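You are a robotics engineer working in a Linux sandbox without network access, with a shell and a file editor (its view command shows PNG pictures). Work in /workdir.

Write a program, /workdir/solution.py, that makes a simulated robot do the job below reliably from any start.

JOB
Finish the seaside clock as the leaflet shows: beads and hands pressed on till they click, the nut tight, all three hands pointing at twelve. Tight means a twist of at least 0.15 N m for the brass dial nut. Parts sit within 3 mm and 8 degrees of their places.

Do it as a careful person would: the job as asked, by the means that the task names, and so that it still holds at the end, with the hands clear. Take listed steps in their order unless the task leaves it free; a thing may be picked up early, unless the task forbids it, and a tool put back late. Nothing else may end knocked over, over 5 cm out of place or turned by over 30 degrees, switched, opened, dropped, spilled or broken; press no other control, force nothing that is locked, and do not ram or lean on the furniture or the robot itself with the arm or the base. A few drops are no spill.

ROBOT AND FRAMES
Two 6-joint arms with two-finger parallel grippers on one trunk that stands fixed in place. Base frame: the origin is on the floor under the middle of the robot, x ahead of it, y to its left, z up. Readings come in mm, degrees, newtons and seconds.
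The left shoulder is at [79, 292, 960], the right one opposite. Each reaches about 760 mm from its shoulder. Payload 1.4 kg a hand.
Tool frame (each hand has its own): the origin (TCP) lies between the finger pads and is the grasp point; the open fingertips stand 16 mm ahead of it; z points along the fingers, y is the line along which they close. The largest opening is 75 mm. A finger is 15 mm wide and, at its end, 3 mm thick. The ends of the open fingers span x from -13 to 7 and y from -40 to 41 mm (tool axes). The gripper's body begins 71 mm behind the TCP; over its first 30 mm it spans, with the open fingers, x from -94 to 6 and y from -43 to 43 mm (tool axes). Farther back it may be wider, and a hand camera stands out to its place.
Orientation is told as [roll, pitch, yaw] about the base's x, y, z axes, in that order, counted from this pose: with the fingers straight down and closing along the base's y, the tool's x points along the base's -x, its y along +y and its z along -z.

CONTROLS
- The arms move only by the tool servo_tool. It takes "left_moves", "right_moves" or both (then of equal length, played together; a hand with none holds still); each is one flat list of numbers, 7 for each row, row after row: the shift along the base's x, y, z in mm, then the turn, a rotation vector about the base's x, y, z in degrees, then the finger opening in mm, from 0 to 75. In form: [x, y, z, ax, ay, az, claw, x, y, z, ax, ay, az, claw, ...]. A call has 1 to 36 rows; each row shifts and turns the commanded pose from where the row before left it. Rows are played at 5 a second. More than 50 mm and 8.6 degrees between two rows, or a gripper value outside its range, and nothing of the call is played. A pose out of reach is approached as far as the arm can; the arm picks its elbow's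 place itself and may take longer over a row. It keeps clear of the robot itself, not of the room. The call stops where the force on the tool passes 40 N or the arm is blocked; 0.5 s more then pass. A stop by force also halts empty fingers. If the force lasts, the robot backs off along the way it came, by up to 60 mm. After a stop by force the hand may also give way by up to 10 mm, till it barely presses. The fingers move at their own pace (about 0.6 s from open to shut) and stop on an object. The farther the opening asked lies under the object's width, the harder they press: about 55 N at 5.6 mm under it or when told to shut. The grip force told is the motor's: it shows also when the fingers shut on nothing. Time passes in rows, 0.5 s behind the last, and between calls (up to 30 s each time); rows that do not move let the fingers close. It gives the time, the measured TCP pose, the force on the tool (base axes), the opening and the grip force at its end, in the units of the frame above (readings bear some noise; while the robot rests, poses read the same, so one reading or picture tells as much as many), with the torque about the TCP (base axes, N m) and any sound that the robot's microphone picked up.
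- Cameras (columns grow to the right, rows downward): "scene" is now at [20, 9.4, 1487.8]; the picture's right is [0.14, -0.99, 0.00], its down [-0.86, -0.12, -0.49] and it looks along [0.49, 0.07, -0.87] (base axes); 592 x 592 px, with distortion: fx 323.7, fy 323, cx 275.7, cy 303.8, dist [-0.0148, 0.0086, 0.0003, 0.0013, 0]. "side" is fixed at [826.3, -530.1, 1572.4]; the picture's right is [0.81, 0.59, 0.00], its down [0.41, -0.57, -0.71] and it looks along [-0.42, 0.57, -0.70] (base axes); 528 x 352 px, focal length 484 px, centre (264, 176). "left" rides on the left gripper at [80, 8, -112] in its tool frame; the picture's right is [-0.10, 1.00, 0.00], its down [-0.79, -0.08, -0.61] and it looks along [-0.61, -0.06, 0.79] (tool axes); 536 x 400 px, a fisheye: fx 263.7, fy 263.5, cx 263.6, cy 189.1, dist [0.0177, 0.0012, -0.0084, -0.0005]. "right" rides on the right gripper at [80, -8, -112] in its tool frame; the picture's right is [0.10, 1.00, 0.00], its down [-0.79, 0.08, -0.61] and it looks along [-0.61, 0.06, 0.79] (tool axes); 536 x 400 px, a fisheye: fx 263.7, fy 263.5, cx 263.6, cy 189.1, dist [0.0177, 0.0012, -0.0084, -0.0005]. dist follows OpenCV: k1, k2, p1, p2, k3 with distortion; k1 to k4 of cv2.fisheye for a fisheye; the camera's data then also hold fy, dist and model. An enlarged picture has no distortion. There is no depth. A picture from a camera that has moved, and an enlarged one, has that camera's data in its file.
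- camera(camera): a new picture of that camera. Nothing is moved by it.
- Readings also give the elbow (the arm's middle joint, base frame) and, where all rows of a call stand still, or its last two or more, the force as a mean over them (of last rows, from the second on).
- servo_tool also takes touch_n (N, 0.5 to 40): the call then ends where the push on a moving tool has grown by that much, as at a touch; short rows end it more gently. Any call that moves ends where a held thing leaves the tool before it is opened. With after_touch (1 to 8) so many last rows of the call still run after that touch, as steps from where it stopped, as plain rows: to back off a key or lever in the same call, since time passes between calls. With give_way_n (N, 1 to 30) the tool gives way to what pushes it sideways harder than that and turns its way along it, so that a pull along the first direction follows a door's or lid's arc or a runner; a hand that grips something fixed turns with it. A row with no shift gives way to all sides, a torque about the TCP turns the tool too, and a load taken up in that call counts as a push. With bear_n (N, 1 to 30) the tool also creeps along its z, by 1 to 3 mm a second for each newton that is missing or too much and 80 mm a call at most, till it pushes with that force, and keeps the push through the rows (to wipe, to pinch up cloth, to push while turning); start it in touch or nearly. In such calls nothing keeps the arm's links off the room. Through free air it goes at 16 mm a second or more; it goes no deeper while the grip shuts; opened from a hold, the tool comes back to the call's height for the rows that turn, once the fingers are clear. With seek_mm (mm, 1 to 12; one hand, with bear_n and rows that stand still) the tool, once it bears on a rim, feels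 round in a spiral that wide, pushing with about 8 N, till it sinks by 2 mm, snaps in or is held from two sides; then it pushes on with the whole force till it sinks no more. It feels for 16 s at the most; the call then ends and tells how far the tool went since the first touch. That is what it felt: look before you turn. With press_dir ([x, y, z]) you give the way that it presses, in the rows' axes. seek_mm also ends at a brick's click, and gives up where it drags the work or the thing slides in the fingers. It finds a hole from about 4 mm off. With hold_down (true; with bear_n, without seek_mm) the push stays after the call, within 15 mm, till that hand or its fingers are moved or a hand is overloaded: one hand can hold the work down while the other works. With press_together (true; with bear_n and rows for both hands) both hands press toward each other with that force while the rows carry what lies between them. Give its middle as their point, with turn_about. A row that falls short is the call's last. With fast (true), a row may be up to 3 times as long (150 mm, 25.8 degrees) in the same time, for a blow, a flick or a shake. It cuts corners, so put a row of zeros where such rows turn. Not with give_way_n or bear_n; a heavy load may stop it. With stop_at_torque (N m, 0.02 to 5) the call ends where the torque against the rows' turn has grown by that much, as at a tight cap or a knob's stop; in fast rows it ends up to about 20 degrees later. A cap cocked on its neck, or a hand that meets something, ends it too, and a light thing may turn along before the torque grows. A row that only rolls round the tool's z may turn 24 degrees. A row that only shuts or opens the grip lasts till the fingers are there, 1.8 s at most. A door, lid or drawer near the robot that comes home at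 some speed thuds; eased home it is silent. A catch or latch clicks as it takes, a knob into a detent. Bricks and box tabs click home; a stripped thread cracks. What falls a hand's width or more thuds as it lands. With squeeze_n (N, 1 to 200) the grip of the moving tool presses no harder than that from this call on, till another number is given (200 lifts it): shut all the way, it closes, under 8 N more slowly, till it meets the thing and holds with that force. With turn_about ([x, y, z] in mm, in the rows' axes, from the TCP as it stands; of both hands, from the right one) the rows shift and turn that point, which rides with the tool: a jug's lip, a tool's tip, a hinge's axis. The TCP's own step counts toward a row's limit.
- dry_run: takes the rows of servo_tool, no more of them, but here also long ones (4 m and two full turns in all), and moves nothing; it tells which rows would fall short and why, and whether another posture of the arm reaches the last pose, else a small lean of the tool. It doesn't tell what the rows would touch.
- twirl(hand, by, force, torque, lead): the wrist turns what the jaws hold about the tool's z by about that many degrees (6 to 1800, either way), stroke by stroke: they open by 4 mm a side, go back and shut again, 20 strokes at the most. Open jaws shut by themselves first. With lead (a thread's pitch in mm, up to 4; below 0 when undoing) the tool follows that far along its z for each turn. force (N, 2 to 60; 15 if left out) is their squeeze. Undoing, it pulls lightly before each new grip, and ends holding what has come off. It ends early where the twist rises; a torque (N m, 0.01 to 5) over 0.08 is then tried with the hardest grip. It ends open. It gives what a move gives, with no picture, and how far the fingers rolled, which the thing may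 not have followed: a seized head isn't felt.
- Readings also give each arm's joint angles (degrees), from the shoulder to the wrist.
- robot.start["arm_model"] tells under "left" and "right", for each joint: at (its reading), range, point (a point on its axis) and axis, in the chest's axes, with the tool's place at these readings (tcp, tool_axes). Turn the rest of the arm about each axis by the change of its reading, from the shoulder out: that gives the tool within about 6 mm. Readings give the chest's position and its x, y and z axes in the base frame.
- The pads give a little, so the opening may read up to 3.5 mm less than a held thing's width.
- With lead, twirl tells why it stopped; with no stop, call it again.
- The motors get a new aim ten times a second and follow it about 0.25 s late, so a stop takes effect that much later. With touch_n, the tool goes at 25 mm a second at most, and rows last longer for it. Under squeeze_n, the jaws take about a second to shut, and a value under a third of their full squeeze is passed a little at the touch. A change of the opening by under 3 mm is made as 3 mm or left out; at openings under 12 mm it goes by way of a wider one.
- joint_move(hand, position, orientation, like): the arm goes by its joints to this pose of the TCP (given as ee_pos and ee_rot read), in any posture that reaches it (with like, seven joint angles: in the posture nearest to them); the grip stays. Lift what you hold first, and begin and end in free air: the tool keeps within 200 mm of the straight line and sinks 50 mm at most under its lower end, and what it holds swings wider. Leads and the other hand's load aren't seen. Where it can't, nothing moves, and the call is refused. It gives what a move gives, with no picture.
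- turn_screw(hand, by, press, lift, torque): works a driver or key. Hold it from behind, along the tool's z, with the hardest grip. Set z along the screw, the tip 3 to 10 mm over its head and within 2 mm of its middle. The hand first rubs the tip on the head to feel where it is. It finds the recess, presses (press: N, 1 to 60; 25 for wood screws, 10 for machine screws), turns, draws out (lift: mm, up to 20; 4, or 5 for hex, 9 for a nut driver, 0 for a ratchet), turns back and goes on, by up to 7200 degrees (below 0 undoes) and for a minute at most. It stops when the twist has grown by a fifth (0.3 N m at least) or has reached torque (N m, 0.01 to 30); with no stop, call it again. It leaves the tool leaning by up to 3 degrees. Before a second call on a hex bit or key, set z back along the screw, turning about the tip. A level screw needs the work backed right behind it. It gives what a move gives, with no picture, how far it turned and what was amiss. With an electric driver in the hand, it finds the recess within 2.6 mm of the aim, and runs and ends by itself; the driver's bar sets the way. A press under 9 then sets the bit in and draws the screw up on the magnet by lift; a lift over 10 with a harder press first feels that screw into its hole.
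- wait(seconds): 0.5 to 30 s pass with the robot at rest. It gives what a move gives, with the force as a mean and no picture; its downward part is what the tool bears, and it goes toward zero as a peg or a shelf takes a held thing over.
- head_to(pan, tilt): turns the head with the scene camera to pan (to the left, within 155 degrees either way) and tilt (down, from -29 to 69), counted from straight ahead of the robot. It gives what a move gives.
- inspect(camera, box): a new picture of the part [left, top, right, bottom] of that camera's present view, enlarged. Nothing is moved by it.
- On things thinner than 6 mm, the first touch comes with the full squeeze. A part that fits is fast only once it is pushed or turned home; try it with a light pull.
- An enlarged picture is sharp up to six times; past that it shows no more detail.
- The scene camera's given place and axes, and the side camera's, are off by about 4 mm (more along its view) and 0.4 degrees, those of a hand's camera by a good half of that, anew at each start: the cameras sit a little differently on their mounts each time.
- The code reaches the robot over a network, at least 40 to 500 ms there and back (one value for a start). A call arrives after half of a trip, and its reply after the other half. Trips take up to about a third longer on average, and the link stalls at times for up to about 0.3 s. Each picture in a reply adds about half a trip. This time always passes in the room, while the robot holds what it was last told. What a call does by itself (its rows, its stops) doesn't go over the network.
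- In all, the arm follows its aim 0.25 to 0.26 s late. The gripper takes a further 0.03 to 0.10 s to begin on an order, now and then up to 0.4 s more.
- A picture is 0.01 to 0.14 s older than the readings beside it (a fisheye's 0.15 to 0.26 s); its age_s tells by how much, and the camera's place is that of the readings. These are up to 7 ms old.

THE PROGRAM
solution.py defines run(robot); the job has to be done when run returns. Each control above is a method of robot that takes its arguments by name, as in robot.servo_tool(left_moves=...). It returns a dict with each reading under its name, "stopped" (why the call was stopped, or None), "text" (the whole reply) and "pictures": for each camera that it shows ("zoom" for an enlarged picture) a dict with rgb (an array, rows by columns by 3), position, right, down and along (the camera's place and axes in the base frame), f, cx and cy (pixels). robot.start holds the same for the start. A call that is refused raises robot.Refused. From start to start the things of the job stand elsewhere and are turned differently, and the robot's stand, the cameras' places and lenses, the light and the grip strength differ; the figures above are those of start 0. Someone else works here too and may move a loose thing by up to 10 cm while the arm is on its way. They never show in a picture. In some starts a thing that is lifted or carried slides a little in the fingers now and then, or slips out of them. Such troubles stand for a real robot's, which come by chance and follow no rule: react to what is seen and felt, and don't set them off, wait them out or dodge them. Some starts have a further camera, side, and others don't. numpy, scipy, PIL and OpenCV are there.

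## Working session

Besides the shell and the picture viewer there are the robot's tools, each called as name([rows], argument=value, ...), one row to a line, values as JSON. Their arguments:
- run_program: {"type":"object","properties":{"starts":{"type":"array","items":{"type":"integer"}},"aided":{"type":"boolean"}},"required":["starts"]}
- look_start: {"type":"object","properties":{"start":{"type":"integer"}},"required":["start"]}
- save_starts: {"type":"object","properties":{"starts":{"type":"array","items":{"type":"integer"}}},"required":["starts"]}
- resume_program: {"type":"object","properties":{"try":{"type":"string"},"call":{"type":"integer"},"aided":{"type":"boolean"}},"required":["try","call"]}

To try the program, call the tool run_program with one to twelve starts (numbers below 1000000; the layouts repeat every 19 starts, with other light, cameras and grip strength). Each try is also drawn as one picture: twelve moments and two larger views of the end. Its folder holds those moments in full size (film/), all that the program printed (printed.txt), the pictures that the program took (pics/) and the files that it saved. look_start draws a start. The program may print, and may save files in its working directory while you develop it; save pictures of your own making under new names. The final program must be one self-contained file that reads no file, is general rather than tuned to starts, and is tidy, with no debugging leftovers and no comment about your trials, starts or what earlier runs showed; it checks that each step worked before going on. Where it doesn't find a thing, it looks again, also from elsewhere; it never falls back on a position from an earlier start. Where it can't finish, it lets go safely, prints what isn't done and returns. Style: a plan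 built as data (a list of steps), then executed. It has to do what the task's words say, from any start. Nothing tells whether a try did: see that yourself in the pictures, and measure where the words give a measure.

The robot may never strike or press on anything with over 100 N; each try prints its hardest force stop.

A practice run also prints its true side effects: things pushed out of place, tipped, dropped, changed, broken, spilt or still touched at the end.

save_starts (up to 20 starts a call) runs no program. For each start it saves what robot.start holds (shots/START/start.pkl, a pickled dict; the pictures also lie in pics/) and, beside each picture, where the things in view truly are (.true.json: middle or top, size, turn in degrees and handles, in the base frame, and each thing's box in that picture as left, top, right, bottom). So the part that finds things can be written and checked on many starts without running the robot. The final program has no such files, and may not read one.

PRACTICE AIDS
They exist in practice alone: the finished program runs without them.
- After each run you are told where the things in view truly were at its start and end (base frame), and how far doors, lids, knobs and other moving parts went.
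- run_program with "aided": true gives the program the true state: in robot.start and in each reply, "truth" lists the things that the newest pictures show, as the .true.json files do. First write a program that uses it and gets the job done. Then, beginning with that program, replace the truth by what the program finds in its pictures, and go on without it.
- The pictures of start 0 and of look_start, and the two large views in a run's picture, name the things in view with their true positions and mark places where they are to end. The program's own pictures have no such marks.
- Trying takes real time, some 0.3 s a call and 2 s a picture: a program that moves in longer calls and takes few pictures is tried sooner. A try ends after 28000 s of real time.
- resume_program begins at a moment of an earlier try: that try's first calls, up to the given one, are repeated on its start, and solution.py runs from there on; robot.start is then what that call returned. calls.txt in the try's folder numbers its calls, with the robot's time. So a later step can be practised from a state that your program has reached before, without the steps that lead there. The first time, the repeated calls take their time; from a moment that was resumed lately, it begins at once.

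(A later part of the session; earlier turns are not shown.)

```bash
cd /workdir && cat src/a_*.py src/b_*.py
```

```text
"""Finishes the seaside clock: beads, collar, nut and hands, in the order of the leaflet."""
import itertools
from collections import namedtuple
from contextlib import suppress
from functools import lru_cache

import cv2
import numpy as np
from scipy import ndimage
from scipy.optimize import least_squares
from scipy.spatial.transform import Rotation

UP = np.array([0.0, 0.0, 1.0])
TOOL_DOWN = np.diag([-1.0, 1.0, -1.0])
HANDS = ("left", "right")


class Trouble(Exception):
    """A step went otherwise than planned."""


class Stopped(Trouble):
    """The robot ended a move early."""


# ---------------------------------------------------------------- geometry

def turn(vector):
    """Rotation matrix of a rotation vector in degrees."""
    return Rotation.from_rotvec(np.radians(vector)).as_matrix()


def turn_vector(matrix):
    return np.degrees(Rotation.from_matrix(matrix).as_rotvec())


def unit(v):
    return np.asarray(v, float) / max(np.linalg.norm(v), 1e-9)


def wrap(angle):
    return (angle + 180.0) % 360.0 - 180.0


def heading_of(v):
    return float(np.degrees(np.arctan2(v[1], v[0])))


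def level(heading):
    return np.array([np.cos(np.radians(heading)), np.sin(np.radians(heading)), 0.0])


def angle_between(a, b):
    return float(np.degrees(np.arccos(np.clip(unit(a) @ unit(b), -1, 1))))


def attitude(heading, tilt):
    """Tool axes with the fingers leaning from straight down by tilt toward heading."""
    return turn([0, 0, heading]) @ turn([0, -tilt, 0]) @ TOOL_DOWN


def swing(a, b):
    """The shortest turn that brings one direction onto another."""
    return turn(unit(np.cross(a, b) + [1e-6, 0, 0]) * angle_between(a, b))


def circle(count):
    angles = np.arange(count) * 2 * np.pi / count
    return np.stack([np.cos(angles), np.sin(angles), 0 * angles], -1)


def level_distance(a, b):
    return np.linalg.norm((np.asarray(a) - b)[..., :2], axis=-1)


def level_grid(xs, ys, z):
    X, Y = np.meshgrid(xs, ys, indexing="ij")
    return np.stack([X, Y, np.full(X.shape, float(z))], -1)


def pose(position, axes=np.eye(3)):
    T = np.eye(4)
    T[:3, :3], T[:3, 3] = axes, position
    return T


def pinned(point, local, axes):
    """The pose with these axes whose local point lies at the given one."""
    return pose(point - axes @ local, axes)


def inverse(T):
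    return pose(-T[:3, :3].T @ T[:3, 3], T[:3, :3].T)


def apply(T, points):
    return np.asarray(points, float) @ T[:3, :3].T + T[:3, 3]


def shifted(T, shift):
    return pose(T[:3, 3] + shift, T[:3, :3])


def difference(goal, now):
    """Shift and rotation vector that lead from one pose to another."""
    return np.r_[goal[:3, 3] - now[:3, 3], turn_vector(goal[:3, :3] @ now[:3, :3].T)]


def stepped(T, step):
    return pose(T[:3, 3] + step[:3], turn(step[3:]) @ T[:3, :3])


# -------------------------------------------------------------- kinematics

SHOULDER = {"left": np.array([60.0, 300.0, 960.0]), "right": np.array([60.0, -300.0, 960.0])}
LINKS = np.array([[0, 0, 0], [20, 0, 0], [0, 0, 264], [245, 0, 60], [0, 0, -74], [0, 0, 0]], float)
JOINT_AXES = np.array([[0, 0, 1], [0, 1, 0], [0, 1, 0], [0, 1, 0], [1, 0, 0], [0, 0, 1]], float)
JOINT_ZERO = np.array([0, 0, 90, 90, 0, 0], float)
JOINT_LOW = np.array([-148, -88, 2, -88, -88, -118], float)
JOINT_HIGH = np.array([148, 118, 175, 88, 88, 118], float)
FLANGE = pose([-44, 0, -166.3], TOOL_DOWN)


def chain(hand, q):
    """Frames of the six joints and of the tool."""
    T, frames = pose(SHOULDER[hand]), []
    for link, R in zip(LINKS, turn(JOINT_AXES * (q - JOINT_ZERO)[:, None])):
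        T = T @ pose(link, R)
        frames.append(T)
    return frames + [T @ FLANGE]


def forward(hand, q):
    return chain(hand, q)[-1]


def joints_for(hand, T):
    """Elbow-up joint angles for a tool pose, and by how many mm the arm is longer than needed."""
    wrist = T @ inverse(FLANGE)
    centre = wrist[:3, 3] - SHOULDER[hand]
    yaw = heading_of(centre)
    back = turn([0, 0, -yaw])
    centre, R = back @ centre, back @ wrist[:3, :3]
    pitch = np.arctan2(R[0, 2], R[2, 2])
    side = -np.arcsin(np.clip(R[1, 2], -1, 1))
    roll = np.arctan2(R[1, 0], R[1, 1])
    x = centre[0] - LINKS[4, 2] * np.sin(pitch) - LINKS[1, 0]
    z = centre[2] - LINKS[4, 2] * np.cos(pitch)
    upper, fore, span = LINKS[2, 2], np.linalg.norm(LINKS[3]), np.hypot(x, z)
    bend = np.arccos(np.clip((span ** 2 - upper ** 2 - fore ** 2) / (2 * upper * fore), -1, 1))
    shoulder = np.arctan2(x, z) - np.arctan2(fore * np.sin(bend), upper + fore * np.cos(bend))
    elbow = bend - np.arctan2(LINKS[3, 0], LINKS[3, 2])
    q = np.degrees([0, shoulder, elbow, pitch - shoulder - elbow, side, roll]) + JOINT_ZERO
    q[0] = yaw
    return q, upper + fore - span


def radial(hand, point):
    """Heading and level distance of a point from an arm's foot."""
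    d = np.asarray(point)[:2] - SHOULDER[hand][:2]
    return heading_of(d), float(np.linalg.norm(d))


# ---------------------------------------------------------------- pictures

class View:
    """A picture with its lens, its camera's pose and the outlines of what is known to block the view."""

    def __init__(self, picture):
        self.rgb = np.asarray(picture["rgb"])[..., :3]
        axes = np.array([picture["right"], picture["down"], picture["along"]], float).T
        self.T = pose(picture["position"], Rotation.from_matrix(axes).as_matrix())
        self.f = np.array([picture["f"], picture.get("fy", picture["f"])], float)
        self.centre = np.array([picture["cx"], picture["cy"]], float)
        self.model = picture.get("model") if picture.get("dist") is not None else None
        self.dist = np.asarray(picture["dist"], float) if self.model else None
        self.blinds = []

    @property
    def eye(self):
        return self.T[:3, 3]

    def project(self, points, T=None):
        T = self.T if T is None else T
        X = (np.asarray(points, float) - T[:3, 3]) @ T[:3, :3]
        if self.model == "fisheye":
            r = np.maximum(np.hypot(X[..., 0], X[..., 1]), 1e-9)
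            a = np.arctan2(r, X[..., 2])
            xy = X[..., :2] * (a * np.polyval(np.r_[self.dist[3::-1], 1], a * a) / r)[..., None]
        else:
            xy = X[..., :2] / np.maximum(X[..., 2:], 1e-3)
            if self.model:
                k1, k2, p1, p2, k3 = self.dist[:5]
                x, y = xy[..., 0], xy[..., 1]
                r2 = np.minimum(x * x + y * y, 4.0)
                gain = 1 + r2 * (k1 + r2 * (k2 + r2 * k3))
                xy = np.stack([x * gain + 2 * p1 * x * y + p2 * (r2 + 2 * x * x),
                               y * gain + p1 * (r2 + 2 * y * y) + 2 * p2 * x * y], -1)
        return xy * self.f + self.centre - 0.5

    def inside(self, uv, margin=0):
        h, w = self.rgb.shape[:2]
        return ((uv[..., 0] >= margin) & (uv[..., 0] <= w - 1 - margin)
                & (uv[..., 1] >= margin) & (uv[..., 1] <= h - 1 - margin))

    def on_level(self, uv, z):
        """Where pixels of an enlarged picture meet the level plane at height z."""
        xy = (np.asarray(uv, float) + 0.5 - self.centre) / self.f
        rays = np.concatenate([xy, np.ones_like(xy[..., :1])], -1) @ self.T[:3, :3].T
        return self.eye + rays * (z - self.eye[2]) / rays[..., 2:]

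    def sample(self, points, image=None, T=None):
        """The picture's values at a two-dimensional array of points in space."""
        uv = self.project(points, T).astype(np.float32)
        image = self.rgb if image is None else image
        return cv2.remap(image, uv[..., 0], uv[..., 1], cv2.INTER_LINEAR, borderMode=cv2.BORDER_REPLICATE)


def blur(image, sigma):
    return cv2.GaussianBlur(np.asarray(image, np.float32), (0, 0), sigma)
```

```bash
cd /workdir && cat src/c_*.py src/d_dial.py
```

```text
# ------------------------------------------------------------------- edges

class Shape:
    """A round part in its own frame: origin in the middle of its underside, z up its axis, x along its blade."""

    BLADE_Z = 1.0

    def __init__(self, radius, height, bore=0.0, through=True, seam=0.0, chamfer=0.0, dome=0.0, blade=()):
        self.radius, self.height, self.bore, self.through = radius, height, bore, through
        self.seam, self.chamfer, self.middle = seam, chamfer, UP * height / 2
        self.blade = np.array([(*corner, self.BLADE_Z) for corner in blade]).reshape(-1, 3)
        self.round, self.reversible = not blade, through and not blade
        self.hub = self if self.round else Shape(radius, height, bore, through, seam, chamfer)
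        rim = circle(12) * radius
        self.hull = np.vstack([rim, rim + UP * height, 0.6 * rim + UP * (height + dome), self.blade])

    def drop(self, axes):
        """How far the lowest point lies under the middle."""
        return -((self.hull - self.middle) @ axes[2]).min()

    def marks(self, T, eye):
        """Points that an eye sees: on the wall, on the face's rim and nearer its middle."""
        e, ring = unit(apply(inverse(T), eye)), circle(20)
        wall = ring[ring @ e > 0.2] * self.radius
        face, z = ring[:len(ring) * (abs(e[2]) > 0.2)], UP * self.height * (e[2] > 0)
        groups = (np.vstack([wall + 0.6 * self.middle, wall + 1.4 * self.middle]),
                  face * 0.87 * self.radius + z, face * max(0.47 * self.radius, self.bore + 1.1) + z)
        return [apply(T, points) for points in groups]

    def edges(self, T, eye, count=48):
        """Points on the edges that an eye sees, and the edges' directions there."""
        e = apply(inverse(T), eye)
        ring = circle(count)
        around = np.cross(UP, ring)
        facing, sparse = ring @ e > self.radius, np.arange(count) % 3 == 0
        above, below = e[2] > self.height, e[2] < 0
        circles = [(self.radius, 0.0, facing | below),
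                   (self.radius, self.height - self.chamfer, facing | above),
                   (self.radius - self.chamfer, self.height, np.full(count, above and self.chamfer > 0)),
                   (self.radius, self.seam, facing & sparse & (self.seam > 0)),
                   (self.bore, 0.0, sparse & (below and self.bore > 0)),
                   (self.bore, self.height, sparse & (above and self.bore > 0 and self.through))]
        points = [ring[seen] * radius + z * UP for radius, z, seen in circles]
        ways = [around[seen] for _, _, seen in circles]
        off_axis = np.hypot(e[0], e[1])
        if off_axis > self.radius:
            spread = np.degrees(np.arccos(self.radius / off_axis))
            steps = int(count / 6 * self.height / self.radius * off_axis / np.linalg.norm(e))
            for side in (-1, 1):
                rise = (np.arange(steps) + 0.5)[:, None] / max(steps, 1) * self.height * UP
                points.append(level(heading_of(e) + side * spread) * self.radius + rise)
                ways.append(np.tile(UP, (steps, 1)))
        for side in (-1, 1):
            corners = self.blade * [1, side, 1]
            for a, b in zip(corners, corners[1:]):
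                line = np.linspace(a, b, int(np.linalg.norm(b - a) / 2.5) + 3)[1:-1]
                on_top = line + (e - line) * (self.height - self.BLADE_Z) / max(e[2] - self.BLADE_Z, 1.0)
                line = line[np.hypot(on_top[:, 0], on_top[:, 1]) > self.radius + 0.5]
                points.append(line)
                ways.append(np.tile(unit(b - a), (len(line), 1)))
        return apply(T, np.concatenate(points)), np.concatenate(ways) @ T[:3, :3].T


class Edges:
    """The colour edges of an enlarged picture, scaled to a given number of pixels for each mm at a point."""

    def __init__(self, view, point, density):
        self.view = view
        self.scale = min(1.0, density * np.linalg.norm(point - view.eye) / view.f[0])
        self.density = self.scale * view.f[0] / np.linalg.norm(point - view.eye)
        size = int(round(view.rgb.shape[1] * self.scale)), int(round(view.rgb.shape[0] * self.scale))
        self.scale = np.array(size) / view.rgb.shape[1::-1]
        image = blur(cv2.resize(np.sqrt(view.rgb.astype(np.float32) + 8), size, interpolation=cv2.INTER_AREA), 0.8)
        gx, gy = cv2.Sobel(image, -1, 1, 0), cv2.Sobel(image, -1, 0, 1)
        self.tensor = np.stack([(gx * gx).sum(-1), (gx * gy).sum(-1), (gy * gy).sum(-1)], -1)
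        self.grain = 2.5 * np.median(self.tensor[..., 0] + self.tensor[..., 2]) + 0.25
        self.open = np.ones(self.tensor.shape[:2], np.float32)
        for outline in view.blinds:
            cv2.fillConvexPoly(self.open, cv2.convexHull(np.rint(outline * self.scale).astype(np.int32)), 0.0)
        self.tensor *= self.open[..., None]
        self.maps = None

    def pixels(self, points):
        return (self.view.project(points) + 0.5) * self.scale - 0.5

    def normals(self, points, ways):
        uv = self.pixels(points)
        along = self.pixels(points + 0.1 * ways) - uv
        return uv, along[:, ::-1] * [1, -1] / (np.linalg.norm(along, axis=1, keepdims=True) + 1e-9)

    def strength(self, tensor, nx, ny):
        """How well the edges agree with a direction across them: 1 at best, 0 by chance."""
        across = tensor[..., 0] * nx * nx + 2 * tensor[..., 1] * nx * ny + tensor[..., 2] * ny * ny
        whole = tensor[..., 0] + tensor[..., 2]
        return ((across / (whole + 1e-6)) ** 4 - 0.27) / 0.73 * whole / (whole + self.grain)

    @staticmethod
    def read(image, uv):
        uv = uv.astype(np.float32)
        return cv2.remap(image, uv[..., 0], uv[..., 1], cv2.INTER_LINEAR, borderMode=cv2.BORDER_CONSTANT)

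    def score(self, shape, T):
        """How well a part's edges show, in the direction in which they show least."""
        uv, n = self.normals(*shape.edges(T, self.view.eye))
        due = (n.T * np.maximum(self.read(self.open, uv[None])[0], 0.1)) @ n
        shown = (n.T * self.strength(self.read(self.tensor, uv[None])[0], *n.T)) @ n
        return float(np.linalg.eigvals(np.linalg.solve(due + 0.5 * np.eye(2), shown)).real.min())

    def search(self, shape, T, reach):
        """The best place for a part within reach of T, moved across the line of sight: its score and pose."""
        if self.maps is None:
            angles = np.arange(12) * np.pi / 12
            self.maps = [blur(self.strength(self.tensor, np.cos(a), np.sin(a)), 0.7) for a in angles]
        uv, n = self.normals(*shape.edges(T, self.view.eye))
        bins = np.rint(np.arctan2(n[:, 1], n[:, 0]) * 12 / np.pi).astype(int) % 12
        span = int(reach * self.density) + 1
        h, w = self.tensor.shape[:2]
        total = np.zeros((2 * span + 1,) * 2, np.float32)
        shares = np.sum(n @ np.linalg.inv(n.T @ n + 0.5 * np.eye(2)) * n, 1).astype(np.float32) / 2
        for (u, v), k, share in zip(np.rint(uv).astype(int) - span, bins, shares):
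            block = share * self.maps[k][max(v, 0):max(v + 2 * span + 1, 0), max(u, 0):max(u + 2 * span + 1, 0)]
            total[max(-v, 0):max(-v, 0) + block.shape[0], max(-u, 0):max(-u, 0) + block.shape[1]] += block
        v, u = np.unravel_index(np.argmax(total), total.shape)
        depth = (T[:3, 3] - self.view.eye) @ self.view.T[:3, 2]
        shift = self.view.T[:3, :2] @ ((np.array([u, v]) - span) / self.scale / self.view.f * depth)
        return float(total[v, u]), shifted(T, shift)

    def refine(self, shape, T, doubt, widths=(1.0, 0.7, 0.5, 0.35, 0.25, 0.2)):
        """Fit a part's edges. doubt maps six free numbers of spread one to its shift and turn."""
        start, x = T, np.zeros(doubt.shape[1])
        centre = pose(shape.middle)

        def placed(x):
            return stepped(start @ centre, doubt @ x) @ inverse(centre)

        for width in widths:
            T = placed(x)
            points, ways = shape.edges(T, self.view.eye, 96)
            uv, n = self.normals(points, ways)
            sigma = max(width * self.density, 1.0)
            t = np.linspace(-2.5, 2.5, 31) * sigma
            tensor = self.read(self.tensor, uv[:, None] + n[:, None] * t[:, None])
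            fit = np.maximum(self.strength(tensor, n[:, :1], n[:, 1:]), 0)
            weight = fit ** 2 * np.sqrt(tensor[..., 0] + tensor[..., 2]) * np.exp(-0.5 * (t / sigma) ** 2)
            offset = (weight * t).sum(1) / (weight.sum(1) + 1e-9)
            trust = (fit * weight).sum(1) / (weight.sum(1) + 1e-9) / (1 + (offset / sigma) ** 2)
            local = apply(inverse(T), points)
            J = np.stack([((self.pixels(apply(placed(x + 0.01 * e), local)) - uv) * n).sum(1) / 0.01
                          for e in np.eye(len(x))], -1)
            weighted = J.T * trust / (0.4 * self.density) ** 2
            x = x + np.linalg.solve(weighted @ J + np.eye(len(x)), weighted @ (1.2 * offset) - x)
        return placed(x)


# -------------------------------------------------------------------- dial

DIAL_Z = 773.4
DIAL_RADIUS = 95.0
PIN_CIRCLE, PIN_HEIGHT = 77.0, 5.0
PIN = Shape(2.5, PIN_HEIGHT, chamfer=0.9)
RIM = Shape(DIAL_RADIUS, 0.1)
PRINT_STEP = 0.4


def pin_foot(hour):
    """A pin's foot in the dial's frame: x toward twelve, z up, origin on the face."""
    return level(-30.0 * hour) * PIN_CIRCLE


def peak(score):
    """Place of the largest value of a map, to a fraction of a cell, or None at its border."""
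    i, j = np.unravel_index(np.argmax(score), score.shape)
    if not (0 < i < score.shape[0] - 1 and 0 < j < score.shape[1] - 1):
        return None
    lines = (score[i - 1:i + 2, j], score[i, j - 1:j + 2])
    return np.array([i, j]) + [0.5 * (a - c) / min(a - 2 * b + c, -1e-9) for a, b, c in lines]


def spot_dial(view):
    """Rough middle of the dial in a wide picture."""
    grid = level_grid(np.arange(150, 800, 3.0), np.arange(-450, 500, 3.0), DIAL_Z)
    rgb = view.sample(grid).astype(float)
    labels, count = ndimage.label(ndimage.binary_closing(rgb[..., 2] > 1.25 * rgb[..., 0] + 20))
    for k in np.argsort(-np.bincount(labels.ravel())[1:])[:4]:
        points = grid[labels == k + 1][:, :2].astype(np.float32)
        centre, radius = cv2.minEnclosingCircle(points)
        if abs(radius - DIAL_RADIUS) < 12 and len(points) * 9 > 0.55 * np.pi * radius ** 2:
            return np.r_[centre, DIAL_Z]
    return None


class Dial:
    """The dial's place, and its print as the mark by which a camera finds its own pose."""

    SPAN = np.arange(-96, 96.01, PRINT_STEP)
    PATCH = 16

    def __init__(self, view, rough):
        self.T = self._find_pins(view, rough)
        self.grid = level_grid(self.SPAN, self.SPAN, 0)
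        face = view.sample(apply(self.T, self.grid))
        self.print, self.colours = self._detail(face), blur(face, 2.0)
        self.patches = self._choose_patches(view)

    @property
    def centre(self):
        return self.T[:3, 3]

    @property
    def heading(self):
        return heading_of(self.T[:3, 0])

    @staticmethod
    def _find_pins(view, rough):
        """The dial's pose from its ring of pins; the ring also corrects the pose of the view."""
        coarse, fine = Edges(view, rough, 0.8), Edges(view, rough, 10)
        rim = coarse.refine(RIM, pose(rough), 10 * np.eye(6)[:, :3], (5, 4, 3, 2, 1.5, 1))[:3, 3]
        centre = view.on_level(view.project(rim), DIAL_Z)
        view.T = shifted(view.T, centre - rim)
        grid = level_grid(centre[0] + Dial.SPAN, centre[1] + Dial.SPAN, DIAL_Z)
        rgb, radius = view.sample(grid), level_distance(grid, centre)
        sand = (radius > 60) & (radius < 88) & (rgb[..., 0] > rgb[..., 2])
        if not sand.any():
            raise Trouble("the dial's beach is not in view")

        def ring_at(heading):
            return [fine.search(PIN, pose(centre + turn([0, 0, heading]) @ pin_foot(h)), 1.6) for h in range(12)]

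        headings = heading_of(centre - grid[sand].mean(0)) + np.arange(-14, 14.1, 1.0)
        twelve = max(headings, key=lambda heading: sum(score for score, _ in ring_at(heading)))
        found, model = [], []
        for hour, (_, T) in enumerate(ring_at(twelve)):
            T = fine.refine(PIN, fine.search(PIN, T, 1.5)[1], np.eye(6)[:, :2], (0.3,) * 5)
            if fine.score(PIN, T) > 0.3:
                found.append(T[:3, 3])
                model.append(pin_foot(hour))
        if len(found) < 9:
            raise Trouble("the dial's pins are not all in view")
        pixels, first = view.project(found), view.T.copy()

        def misfit(x):
            lean = turn([x[4], x[5], 0])
            view.T = pose(centre + x[3] * lean @ (first[:3, 3] - centre), lean @ first[:3, :3])
            ring = centre + [x[0], x[1], 0] + np.array(model) @ turn([0, 0, x[2]]).T
            return np.r_[(ring - view.on_level(pixels, DIAL_Z))[:, :2].ravel() / 0.1, x[4:] / 0.4]

        x = least_squares(misfit, [0, 0, twelve, 1, 0, 0], loss="soft_l1").x
        if np.median(np.abs(misfit(x))) > 3:
            raise Trouble("the dial's pins do not form a ring")
        return pose(centre + [x[0], x[1], 0], turn([0, 0, x[2]]))

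    @staticmethod
    def _detail(rgb):
        grey = rgb.astype(np.float32) @ np.float32([0.65, 0.35, 0.0])
        return blur(grey, 1.0) - blur(grey, 5.0)

    def _choose_patches(self, view):
        eye = apply(inverse(self.T), view.eye)
        free = np.linalg.norm(self.grid, axis=-1) < 92
        for foot, height, radius in [(np.zeros(3), 36, 7)] + [(pin_foot(h), 7, 4.5) for h in range(12)]:
            for z in np.linspace(0, height, 10):
                shadow = eye + (foot + z * UP - eye) * eye[2] / (eye[2] - z)
                free &= np.linalg.norm(self.grid - shadow, axis=-1) > radius
        size = 2 * self.PATCH + 1
        corner = np.sqrt(np.maximum(cv2.cornerMinEigenVal(self.print, size - 8, 3), 0))
        free = ndimage.minimum_filter(free, size - 6)
        good = free & (corner > 0.12 * np.percentile(corner[free], 95))
        cells = range(self.PATCH + 2, len(self.SPAN) - self.PATCH - 2, 15)
        return [(i, j) for i in cells for j in cells if good[i, j]]

    def follow(self, view, rough):
        """Find the dial again by its print, wherever it has got to; tells whether that worked."""
        before, coarse = self.T, self.grid[::4, ::4]
        known = self.colours[40:-40:4, 40:-40:4]
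        source, tried = blur(view.rgb, 1.5), []
        for heading in np.arange(-180, 180, 3.0):
            T = pose(rough, turn([0, 0, heading]))
            score = cv2.matchTemplate(view.sample(apply(T, coarse), source), known, cv2.TM_CCOEFF_NORMED)
            offset = (np.array(np.unravel_index(np.argmax(score), score.shape)) - 10) * 4 * PRINT_STEP
            tried.append((score.max(), T @ pose([*offset, 0])))
        self.T = max(tried, key=lambda entry: entry[0])[1]
        for reach in (6.0, 2.0):
            points, places = self._matches(view, view.T, reach)
            M = None if points is None else cv2.estimateAffinePartial2D(
                np.float32(points[:, :2]), np.float32(places[:, :2]), ransacReprojThreshold=0.8)[0]
            if M is None:
                self.T = before
                return False
            self.T = pose([*M @ [*self.T[:2, 3], 1], DIAL_Z], turn([0, 0, self.heading + heading_of(M[:, 0])]))
        return True

    def _matches(self, view, T, reach):
        """Points of the print, and the pixels at which the picture shows them."""
        n, pad = self.PATCH, int(reach / PRINT_STEP)
        span = self.SPAN[0] + np.arange(-pad, len(self.SPAN) + pad) * PRINT_STEP
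        grid = apply(self.T, level_grid(span, span, 0))
        density = view.f[0] * PRINT_STEP / np.linalg.norm(T[:3, 3] - self.T[:3, 3])
        source = blur(view.rgb, 0.35 * density) if density > 1.5 else view.rgb
        seen = self._detail(view.sample(grid, source, T))
        inside = view.inside(view.project(grid, T), 2)
        points, places = [], []
        for i, j in self.patches:
            if not inside[i + pad, j + pad]:
                continue
            score = cv2.matchTemplate(seen[i - n:i + n + 2 * pad + 1, j - n:j + n + 2 * pad + 1],
                                      self.print[i - n:i + n + 1, j - n:j + n + 1], cv2.TM_CCOEFF_NORMED)
            at = peak(score)
            if at is not None and score.max() > 0.55:
                points.append(self.grid[i, j])
                places.append(self.grid[i, j] + np.r_[at - pad, 0] * PRINT_STEP)
        if len(points) < 8:
            return None, None
        return apply(self.T, points), apply(self.T, places)

    def locate(self, view, guess, reach=8.0):
        """The true pose of the camera that took a picture of the dial, or None."""
        T = guess
        for stage, search in enumerate((reach, 3.0, 1.6)):
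            points, places = self._matches(view, T, search)
            if points is None:
                return None
            _, keep = cv2.findHomography(points[:, :2], places[:, :2], cv2.RANSAC, 1.2 if stage == 0 else 0.6)
            if keep is None or keep.sum() < 18:
                return None
            keep = keep.ravel() > 0
            points, rays = points[keep], (places[keep] - T[:3, 3]) @ T[:3, :3]

            def misfit(step):
                S = stepped(T, step)
                out = rays @ S[:3, :3].T
                hit = S[:3, 3] + out * (DIAL_Z - S[2, 3]) / out[:, 2:]
                return np.r_[(hit - points)[:, :2].ravel() / 0.15, difference(S, guess) / ([30] * 3 + [6] * 3)]

            fit = least_squares(misfit, np.zeros(6), loss="soft_l1", diff_step=None, x_scale=[1] * 3 + [0.3] * 3)
            T = stepped(T, fit.x)
        return T
```

```bash
cd /workdir && cat src/d_parts.py src/f_bench.py
```

```text
# ------------------------------------------------------------------- parts

Kind = namedtuple("Kind", "name shape colour flower")
Part = namedtuple("Part", "kind T score")

BEAD = Shape(8.89, 8.8, 3.0, through=False, seam=5.4, dome=2.2)
RED = Kind("red bead", BEAD, (195, 48, 48), (225, 220, 210))
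YELLOW = Kind("yellow bead", BEAD, (215, 180, 45), (215, 110, 42))
PINK = Kind("pink bead", BEAD, (215, 125, 165), (110, 60, 150))
WHITE = Kind("white bead", BEAD, (220, 218, 214), (75, 110, 200))
COLLAR = Kind("collar", Shape(16.9, 6.0, 4.7), (220, 218, 214), None)
NUT = Kind("nut", Shape(12.03, 8.0, 4.3), (175, 138, 60), None)
HOUR = Kind("hour hand", Shape(7.33, 5.8, 3.5, blade=[(7, 3.1), (32, 4.45), (46.3, 0.5)]), (50, 51, 56), None)
MINUTE = Kind("minute hand", Shape(6.87, 5.8, 2.5, blade=[(7, 2.35), (45, 3.35), (66, 0.5)]), (50, 51, 56), None)
SECOND = Kind("second hand", Shape(6.48, 6.9, 1.7, through=False, seam=3.9, chamfer=0.9,
                                   blade=[(6, 0.9), (46, 1.3), (67.5, 0.5)]), (185, 42, 42), None)
KINDS = (RED, YELLOW, PINK, WHITE, COLLAR, NUT, HOUR, MINUTE, SECOND)

LEANING = [turn(level(heading) * lean) for lean, headings in (
    (25, range(0, 360, 45)), (52, range(0, 360, 24)), (90, range(0, 180, 18))) for heading in headings]
SURE, LIKELY, SHOWS = 0.55, 0.33, 0.22
FLAT = 12.0


def middle_of(part):
    return apply(part.T, part.kind.shape.middle)


def lean_of(part):
    return angle_between(part.T[:3, 2], UP)


def lies_flat(part):
    return not FLAT < lean_of(part) < 180 - FLAT


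def alike(part, other):
    """Whether two parts lie the same way."""
    axes = (2,) if part.kind.shape.round else (0, 2)
    return lies_flat(part) == lies_flat(other) and all(angle_between(part.T[:3, k], other.T[:3, k]) < 20 for k in axes)


def likeness(rgb, colour, light):
    """How well pixels agree with a colour, in light or shade: from 0 to 1."""
    logs, own = np.log(rgb + 4.0), np.log(np.array(colour) + 4.0)
    hues, hue = logs - logs.mean(-1, keepdims=True), own - own.mean()
    depth = np.clip(hues @ hue / (hue @ hue), 0.65, 1.3)
    alike = np.exp(-0.5 * np.sum((hues - depth[..., None] * hue) ** 2, -1) / 0.17 ** 2)
    shade = (rgb.max(-1) / light) / (max(colour) / 200.0)
    return np.where(rgb.min(-1) > 245, 0.6, alike * (shade > 0.3) * (shade < 2.6))


def colour_score(view, kind, T):
    light, scores = np.percentile(view.rgb[::8, ::8].max(-1), 70), []
    face_up = kind.flower and (view.eye - T[:3, 3]) @ T[:3, 2] > 0
    colours = kind.colour, kind.colour, kind.flower if face_up else kind.colour
    for points, colour in zip(kind.shape.marks(T, view.eye), colours):
        if len(points):
            scores.append(likeness(view.sample(points[None])[0], colour, light).mean())
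    return float(np.mean(scores))


def at_height(T, local, eye, z):
    """T, moved along the line of sight till its local point has this height."""
    point = apply(T, local)
    return shifted(T, (point - eye) * (z - point[2]) / (point[2] - eye[2]))


class Finder:
    """Tells which parts an enlarged picture shows, and how they lie on the ground under them."""

    def __init__(self, view, point, ground):
        self.view, self.point, self.ground = view, point, ground
        self.edges = Edges(view, point, 3)

    def _rest(self, shape, T):
        for _ in range(2):
            hull = apply(T, shape.hull)
            foot = hull[hull[:, 2] < hull[:, 2].min() + 2.5].mean(0)
            T = at_height(T, shape.middle, self.view.eye, self.ground(foot) + shape.drop(T[:3, :3]))
        return T

    def _readings(self, shape, T, kinds):
        """Every way to take a round outline: as each kind, either way up."""
        for flip in (0, 180):
            axes = T[:3, :3] @ turn([flip, 0, 0])
            if shape.reversible and axes[2, 2] < 0:
                continue
            S = self._rest(shape.hub, pinned(apply(T, shape.middle), shape.middle, axes))
            if max(colour_score(self.view, kind, S) for kind in kinds) < 0.25:
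                continue
            if not shape.round:
                S = max((S @ pose([0, 0, 0], turn([0, 0, spin])) for spin in np.arange(0, 360, 2.5)),
                        key=lambda spun: self.edges.score(shape, spun))
            S = self.edges.refine(shape, S, np.diag([3, 3, 3, 8, 8, 8]), (1.0, 0.7, 0.5, 0.35))
            if shape.reversible and S[2, 2] < 0:
                S = S @ pose(2 * shape.middle, turn([180, 0, 0]))
            outline = self.edges.score(shape, S) * (1.0 if shape.round or S[2, 2] > 0 else 0.8)
            for kind in kinds:
                yield Part(kind, S, outline * min(1.0, 0.1 + colour_score(self.view, kind, S)))

    def recognise(self, point, kinds, reach, leaning=False, least=LIKELY):
        """The likeliest part within reach of a point, or None."""
        parts = []
        for shape in dict.fromkeys(kind.shape for kind in kinds):
            found = [self.edges.search(shape.hub, self._rest(shape.hub, pinned(point, shape.middle, axes)), reach)
                     for axes in [np.eye(3)] + LEANING * leaning]
            for score, T in found[:1] + sorted(found[1:], key=lambda entry: -entry[0])[:3]:
                if score > 0.2:
                    parts += self._readings(shape, T, [kind for kind in kinds if kind.shape is shape])
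        return max((part for part in parts if part.score > least), key=lambda part: part.score, default=None)

    def _blobs(self, radius):
        """Spots that differ from what is round them, each with the kinds whose colour it has."""
        span = np.arange(-radius - 25, radius + 25.1)
        grid = level_grid(self.point[0] + span, self.point[1] + span, self.point[2])
        rgb = self.view.sample(grid)
        light = np.percentile(rgb.max(-1), 70)
        odd = np.abs(blur(rgb, 0.8) - cv2.medianBlur(rgb, 61)).max(-1) / light
        mass = blur(np.minimum(odd, 0.2), 4)
        peaks = (mass == ndimage.maximum_filter(mass, 15)) & (mass > 0.05)
        for i, j in np.argwhere(peaks & self.view.inside(self.view.project(grid), 8)):
            near = np.s_[max(i - 12, 0):i + 13, max(j - 12, 0):j + 13]
            pixels = rgb[near][odd[near] > 0.04]
            yield grid[i, j], [kind for kind in KINDS if likeness(pixels, kind.colour, light).sum() > 25]

    def everything(self, radius, leaning=()):
        """All parts in the picture; those of the given kinds also where they do not lie flat."""
        parts = []
        for point, kinds in self._blobs(radius):
            if any(part.score > SURE and level_distance(middle_of(part), point) < part.kind.shape.radius + 5
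                   for part in parts):
                continue
            flat, odd = self.recognise(point, kinds, 13), [kind for kind in kinds if kind in leaning]
            tipped = self.recognise(point, odd, 9, True) if flat is None or flat.score < SURE else None
            parts += [part for part in (flat, tipped) if part]
        return parts


def distinct(parts):
    """Of parts that lie in one place, the first."""
    kept = []
    for part in parts:
        if all(level_distance(middle_of(part), middle_of(other)) > 0.7 * (part.kind.shape.radius + other.kind.shape.radius)
               for other in kept):
            kept.append(part)
    return kept


# -------------------------------------------------------------------- plan

Post = namedtuple("Post", "name foot ledges")
ARBOR = Post("the arbor", np.zeros(3), (30.8, 27.3, 21.0, 14.0))
PINS = {hour: Post(f"the pin at {hour}", pin_foot(hour), (PIN_HEIGHT,)) for hour in range(1, 13)}
POSTS = (ARBOR, *PINS.values())


class Step(namedtuple("Step", "kind post seat fastening")):
    """A part goes over a post till its underside is at the height of its seat, and is then made fast."""

    @property
    def pose(self):
        return pose(self.post.foot + UP * self.seat)

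    def gap(self, part):
        """How far a part is above the seat."""
        return part.T[2, 3] - DIAL_Z - self.seat

    def __str__(self):
        return f"the {self.kind.name} on {self.post.name}"


PLAN = [
    Step(RED, PINS[12], 0.0, "click"),
    *(Step(YELLOW, PINS[hour], 0.0, "click") for hour in (3, 6, 9)),
    *(Step(PINK, PINS[hour], 0.0, "click") for hour in (1, 5, 7, 11)),
    *(Step(WHITE, PINS[hour], 0.0, "click") for hour in (2, 4, 8, 10)),
    Step(COLLAR, ARBOR, 0.0, None),
    Step(NUT, ARBOR, 10.5, "screw"),
    Step(HOUR, ARBOR, 15.0, "click"),
    Step(MINUTE, ARBOR, 21.3, "click"),
    Step(SECOND, ARBOR, 27.5, "click"),
]


# ------------------------------------------------------------------- bench

def block(x0, x1, y0, y1, top):
    return (x0 + x1) / 2, (y0 + y1) / 2, (x1 - x0) / 2, (y1 - y0) / 2, 0.0, top


def disc(centre, radius, top):
    return centre[0], centre[1], 0.0, 0.0, radius, top


def beside(solids, points):
    """Level distance of each point from each block or disc; below zero inside it."""
    over = np.abs(np.asarray(points)[..., None, :2] - solids[:, :2]) - solids[:, 2:4]
    return np.linalg.norm(np.maximum(over, 0), axis=-1) + np.minimum(over.max(-1), 0) - solids[:, 4]


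def clearance(solids, points):
    """How far points are from the nearest solid, which is taken to be a little wider than it is."""
    return np.hypot(np.maximum(beside(solids, points) - 2, 0), np.maximum(points[:, 2:] - solids[:, 5], 0)).min(1)


# The work place, in the frame of the dial as it first stands: table, board, the collar's stand and the hands' rails.
SURFACES = np.array([block(-225, 160, -595, 595, 740), block(-175, 125, -340, 340, 751), disc((-106, 272), 10, 758)]
                    + [block(-24, 62, y - 4.5, y + 4.5, 759) for y in (166, 231, 296)])
# The leaflet, the shelf and the wall.
FURNITURE = np.array([block(165, 400, -200, 200, 1050), block(-900, 900, -900, -600, 1500),
                      block(-900, 900, 640, 900, 1500)])
ROBOT_BASE = np.array([block(-300, 164, -420, 420, 862)] + [disc(foot, 58, 1020) for foot in SHOULDER.values()])


class Bench:
    """What stands and lies round the dial."""

    def __init__(self, dial):
        self.dial, self.frame = dial, shifted(dial.T, -DIAL_Z * UP)
        self.loose, self.fitted, self.empty_spots = [], [], []
        self.update()

    def local(self, points):
        return apply(inverse(self.frame), points)

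    def fitted_parts(self):
        return [part._replace(T=self.dial.T @ part.T) for part in self.fitted]

    def update(self):
        """Gather the solids anew."""
        self.surfaces = np.vstack([SURFACES, disc(self.local(self.dial.centre), DIAL_RADIUS, DIAL_Z)])
        things = [disc(self.local(apply(self.dial.T, post.foot)), 3, DIAL_Z + post.ledges[0]) for post in POSTS]
        for part in self.loose + self.fitted_parts():
            shape, T = part.kind.shape, inverse(self.frame) @ part.T
            things.append(disc(apply(T, shape.middle), shape.radius, apply(T, shape.hub.hull)[:, 2].max()))
        self.things = np.array(things)

    def ground(self, point):
        """The height of the surface under a point."""
        return self.surfaces[beside(self.surfaces, self.local(point)) < 4, 5].max(initial=SURFACES[0, 5])

    def rested(self, part, eye):
        """A sighted part, moved along the line of sight onto the likeliest surface, and levelled if it lies flat."""
        shape, axes, middle = part.kind.shape, part.T[:3, :3], middle_of(part)
        if lies_flat(part):
            axes = swing(axes[:, 2], UP * np.sign(axes[2, 2])) @ axes
        drop, choices = shape.hub.drop(axes), []
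        for top in {self.ground(point) for point in [middle, *(middle + 14 * circle(8))]}:
            T = at_height(pinned(middle, shape.middle, axes), shape.middle, eye, top + drop)
            borne = self.ground(apply(T, shape.middle)) == top or not lies_flat(part)
            choices.append((abs(top + drop - middle[2]) + 12 * (not borne), T))
        return part._replace(T=min(choices, key=lambda choice: choice[0])[1])

    def clearance(self, points, target):
        """How far points are from everything but the things at the target."""
        others = self.things[level_distance(self.things[:, :3], self.local(target)) > 7]
        return clearance(np.vstack([self.surfaces, FURNITURE, others]), self.local(points))

    def free_spots(self, room):
        """Places on the board or table with so much level, free room round them."""
        spots = level_grid(np.arange(-140, 111, 25), np.arange(-475, 476, 25), 0).reshape(-1, 3)
        edges = beside(self.surfaces, spots)
        free = (np.abs(edges[:, :2]).min(1) > room) & (edges[:, 2:].min(1) > room + 10)
        spots = apply(self.frame, spots[free & (beside(self.things, spots).min(1) > room + 10)])
        return [np.array([*spot[:2], self.ground(spot)]) for spot in spots]

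    def note(self, parts, eye, sure=False):
        """Take in sighted parts; sure sightings replace what was thought to lie there."""
        parts = [self.rested(part, eye) for part in sorted(parts, key=lambda part: -part.score)
                 if beside(SURFACES[:1], self.local(middle_of(part)))[0] < 0
                 and (sure or all(level_distance(middle_of(part), spot) > 10 for spot in self.empty_spots))]
        ranked = parts + self.loose if sure else sorted(parts + self.loose, key=lambda part: -part.score)
        self.loose = [part for part in distinct(ranked)
                      if all(level_distance(middle_of(part), middle_of(other)) > other.kind.shape.radius + 3
                             for other in self.fitted_parts())]
        self.update()

    def forget(self, part):
        self.loose = [other for other in self.loose if level_distance(middle_of(other), middle_of(part)) > 6]
        self.update()
```

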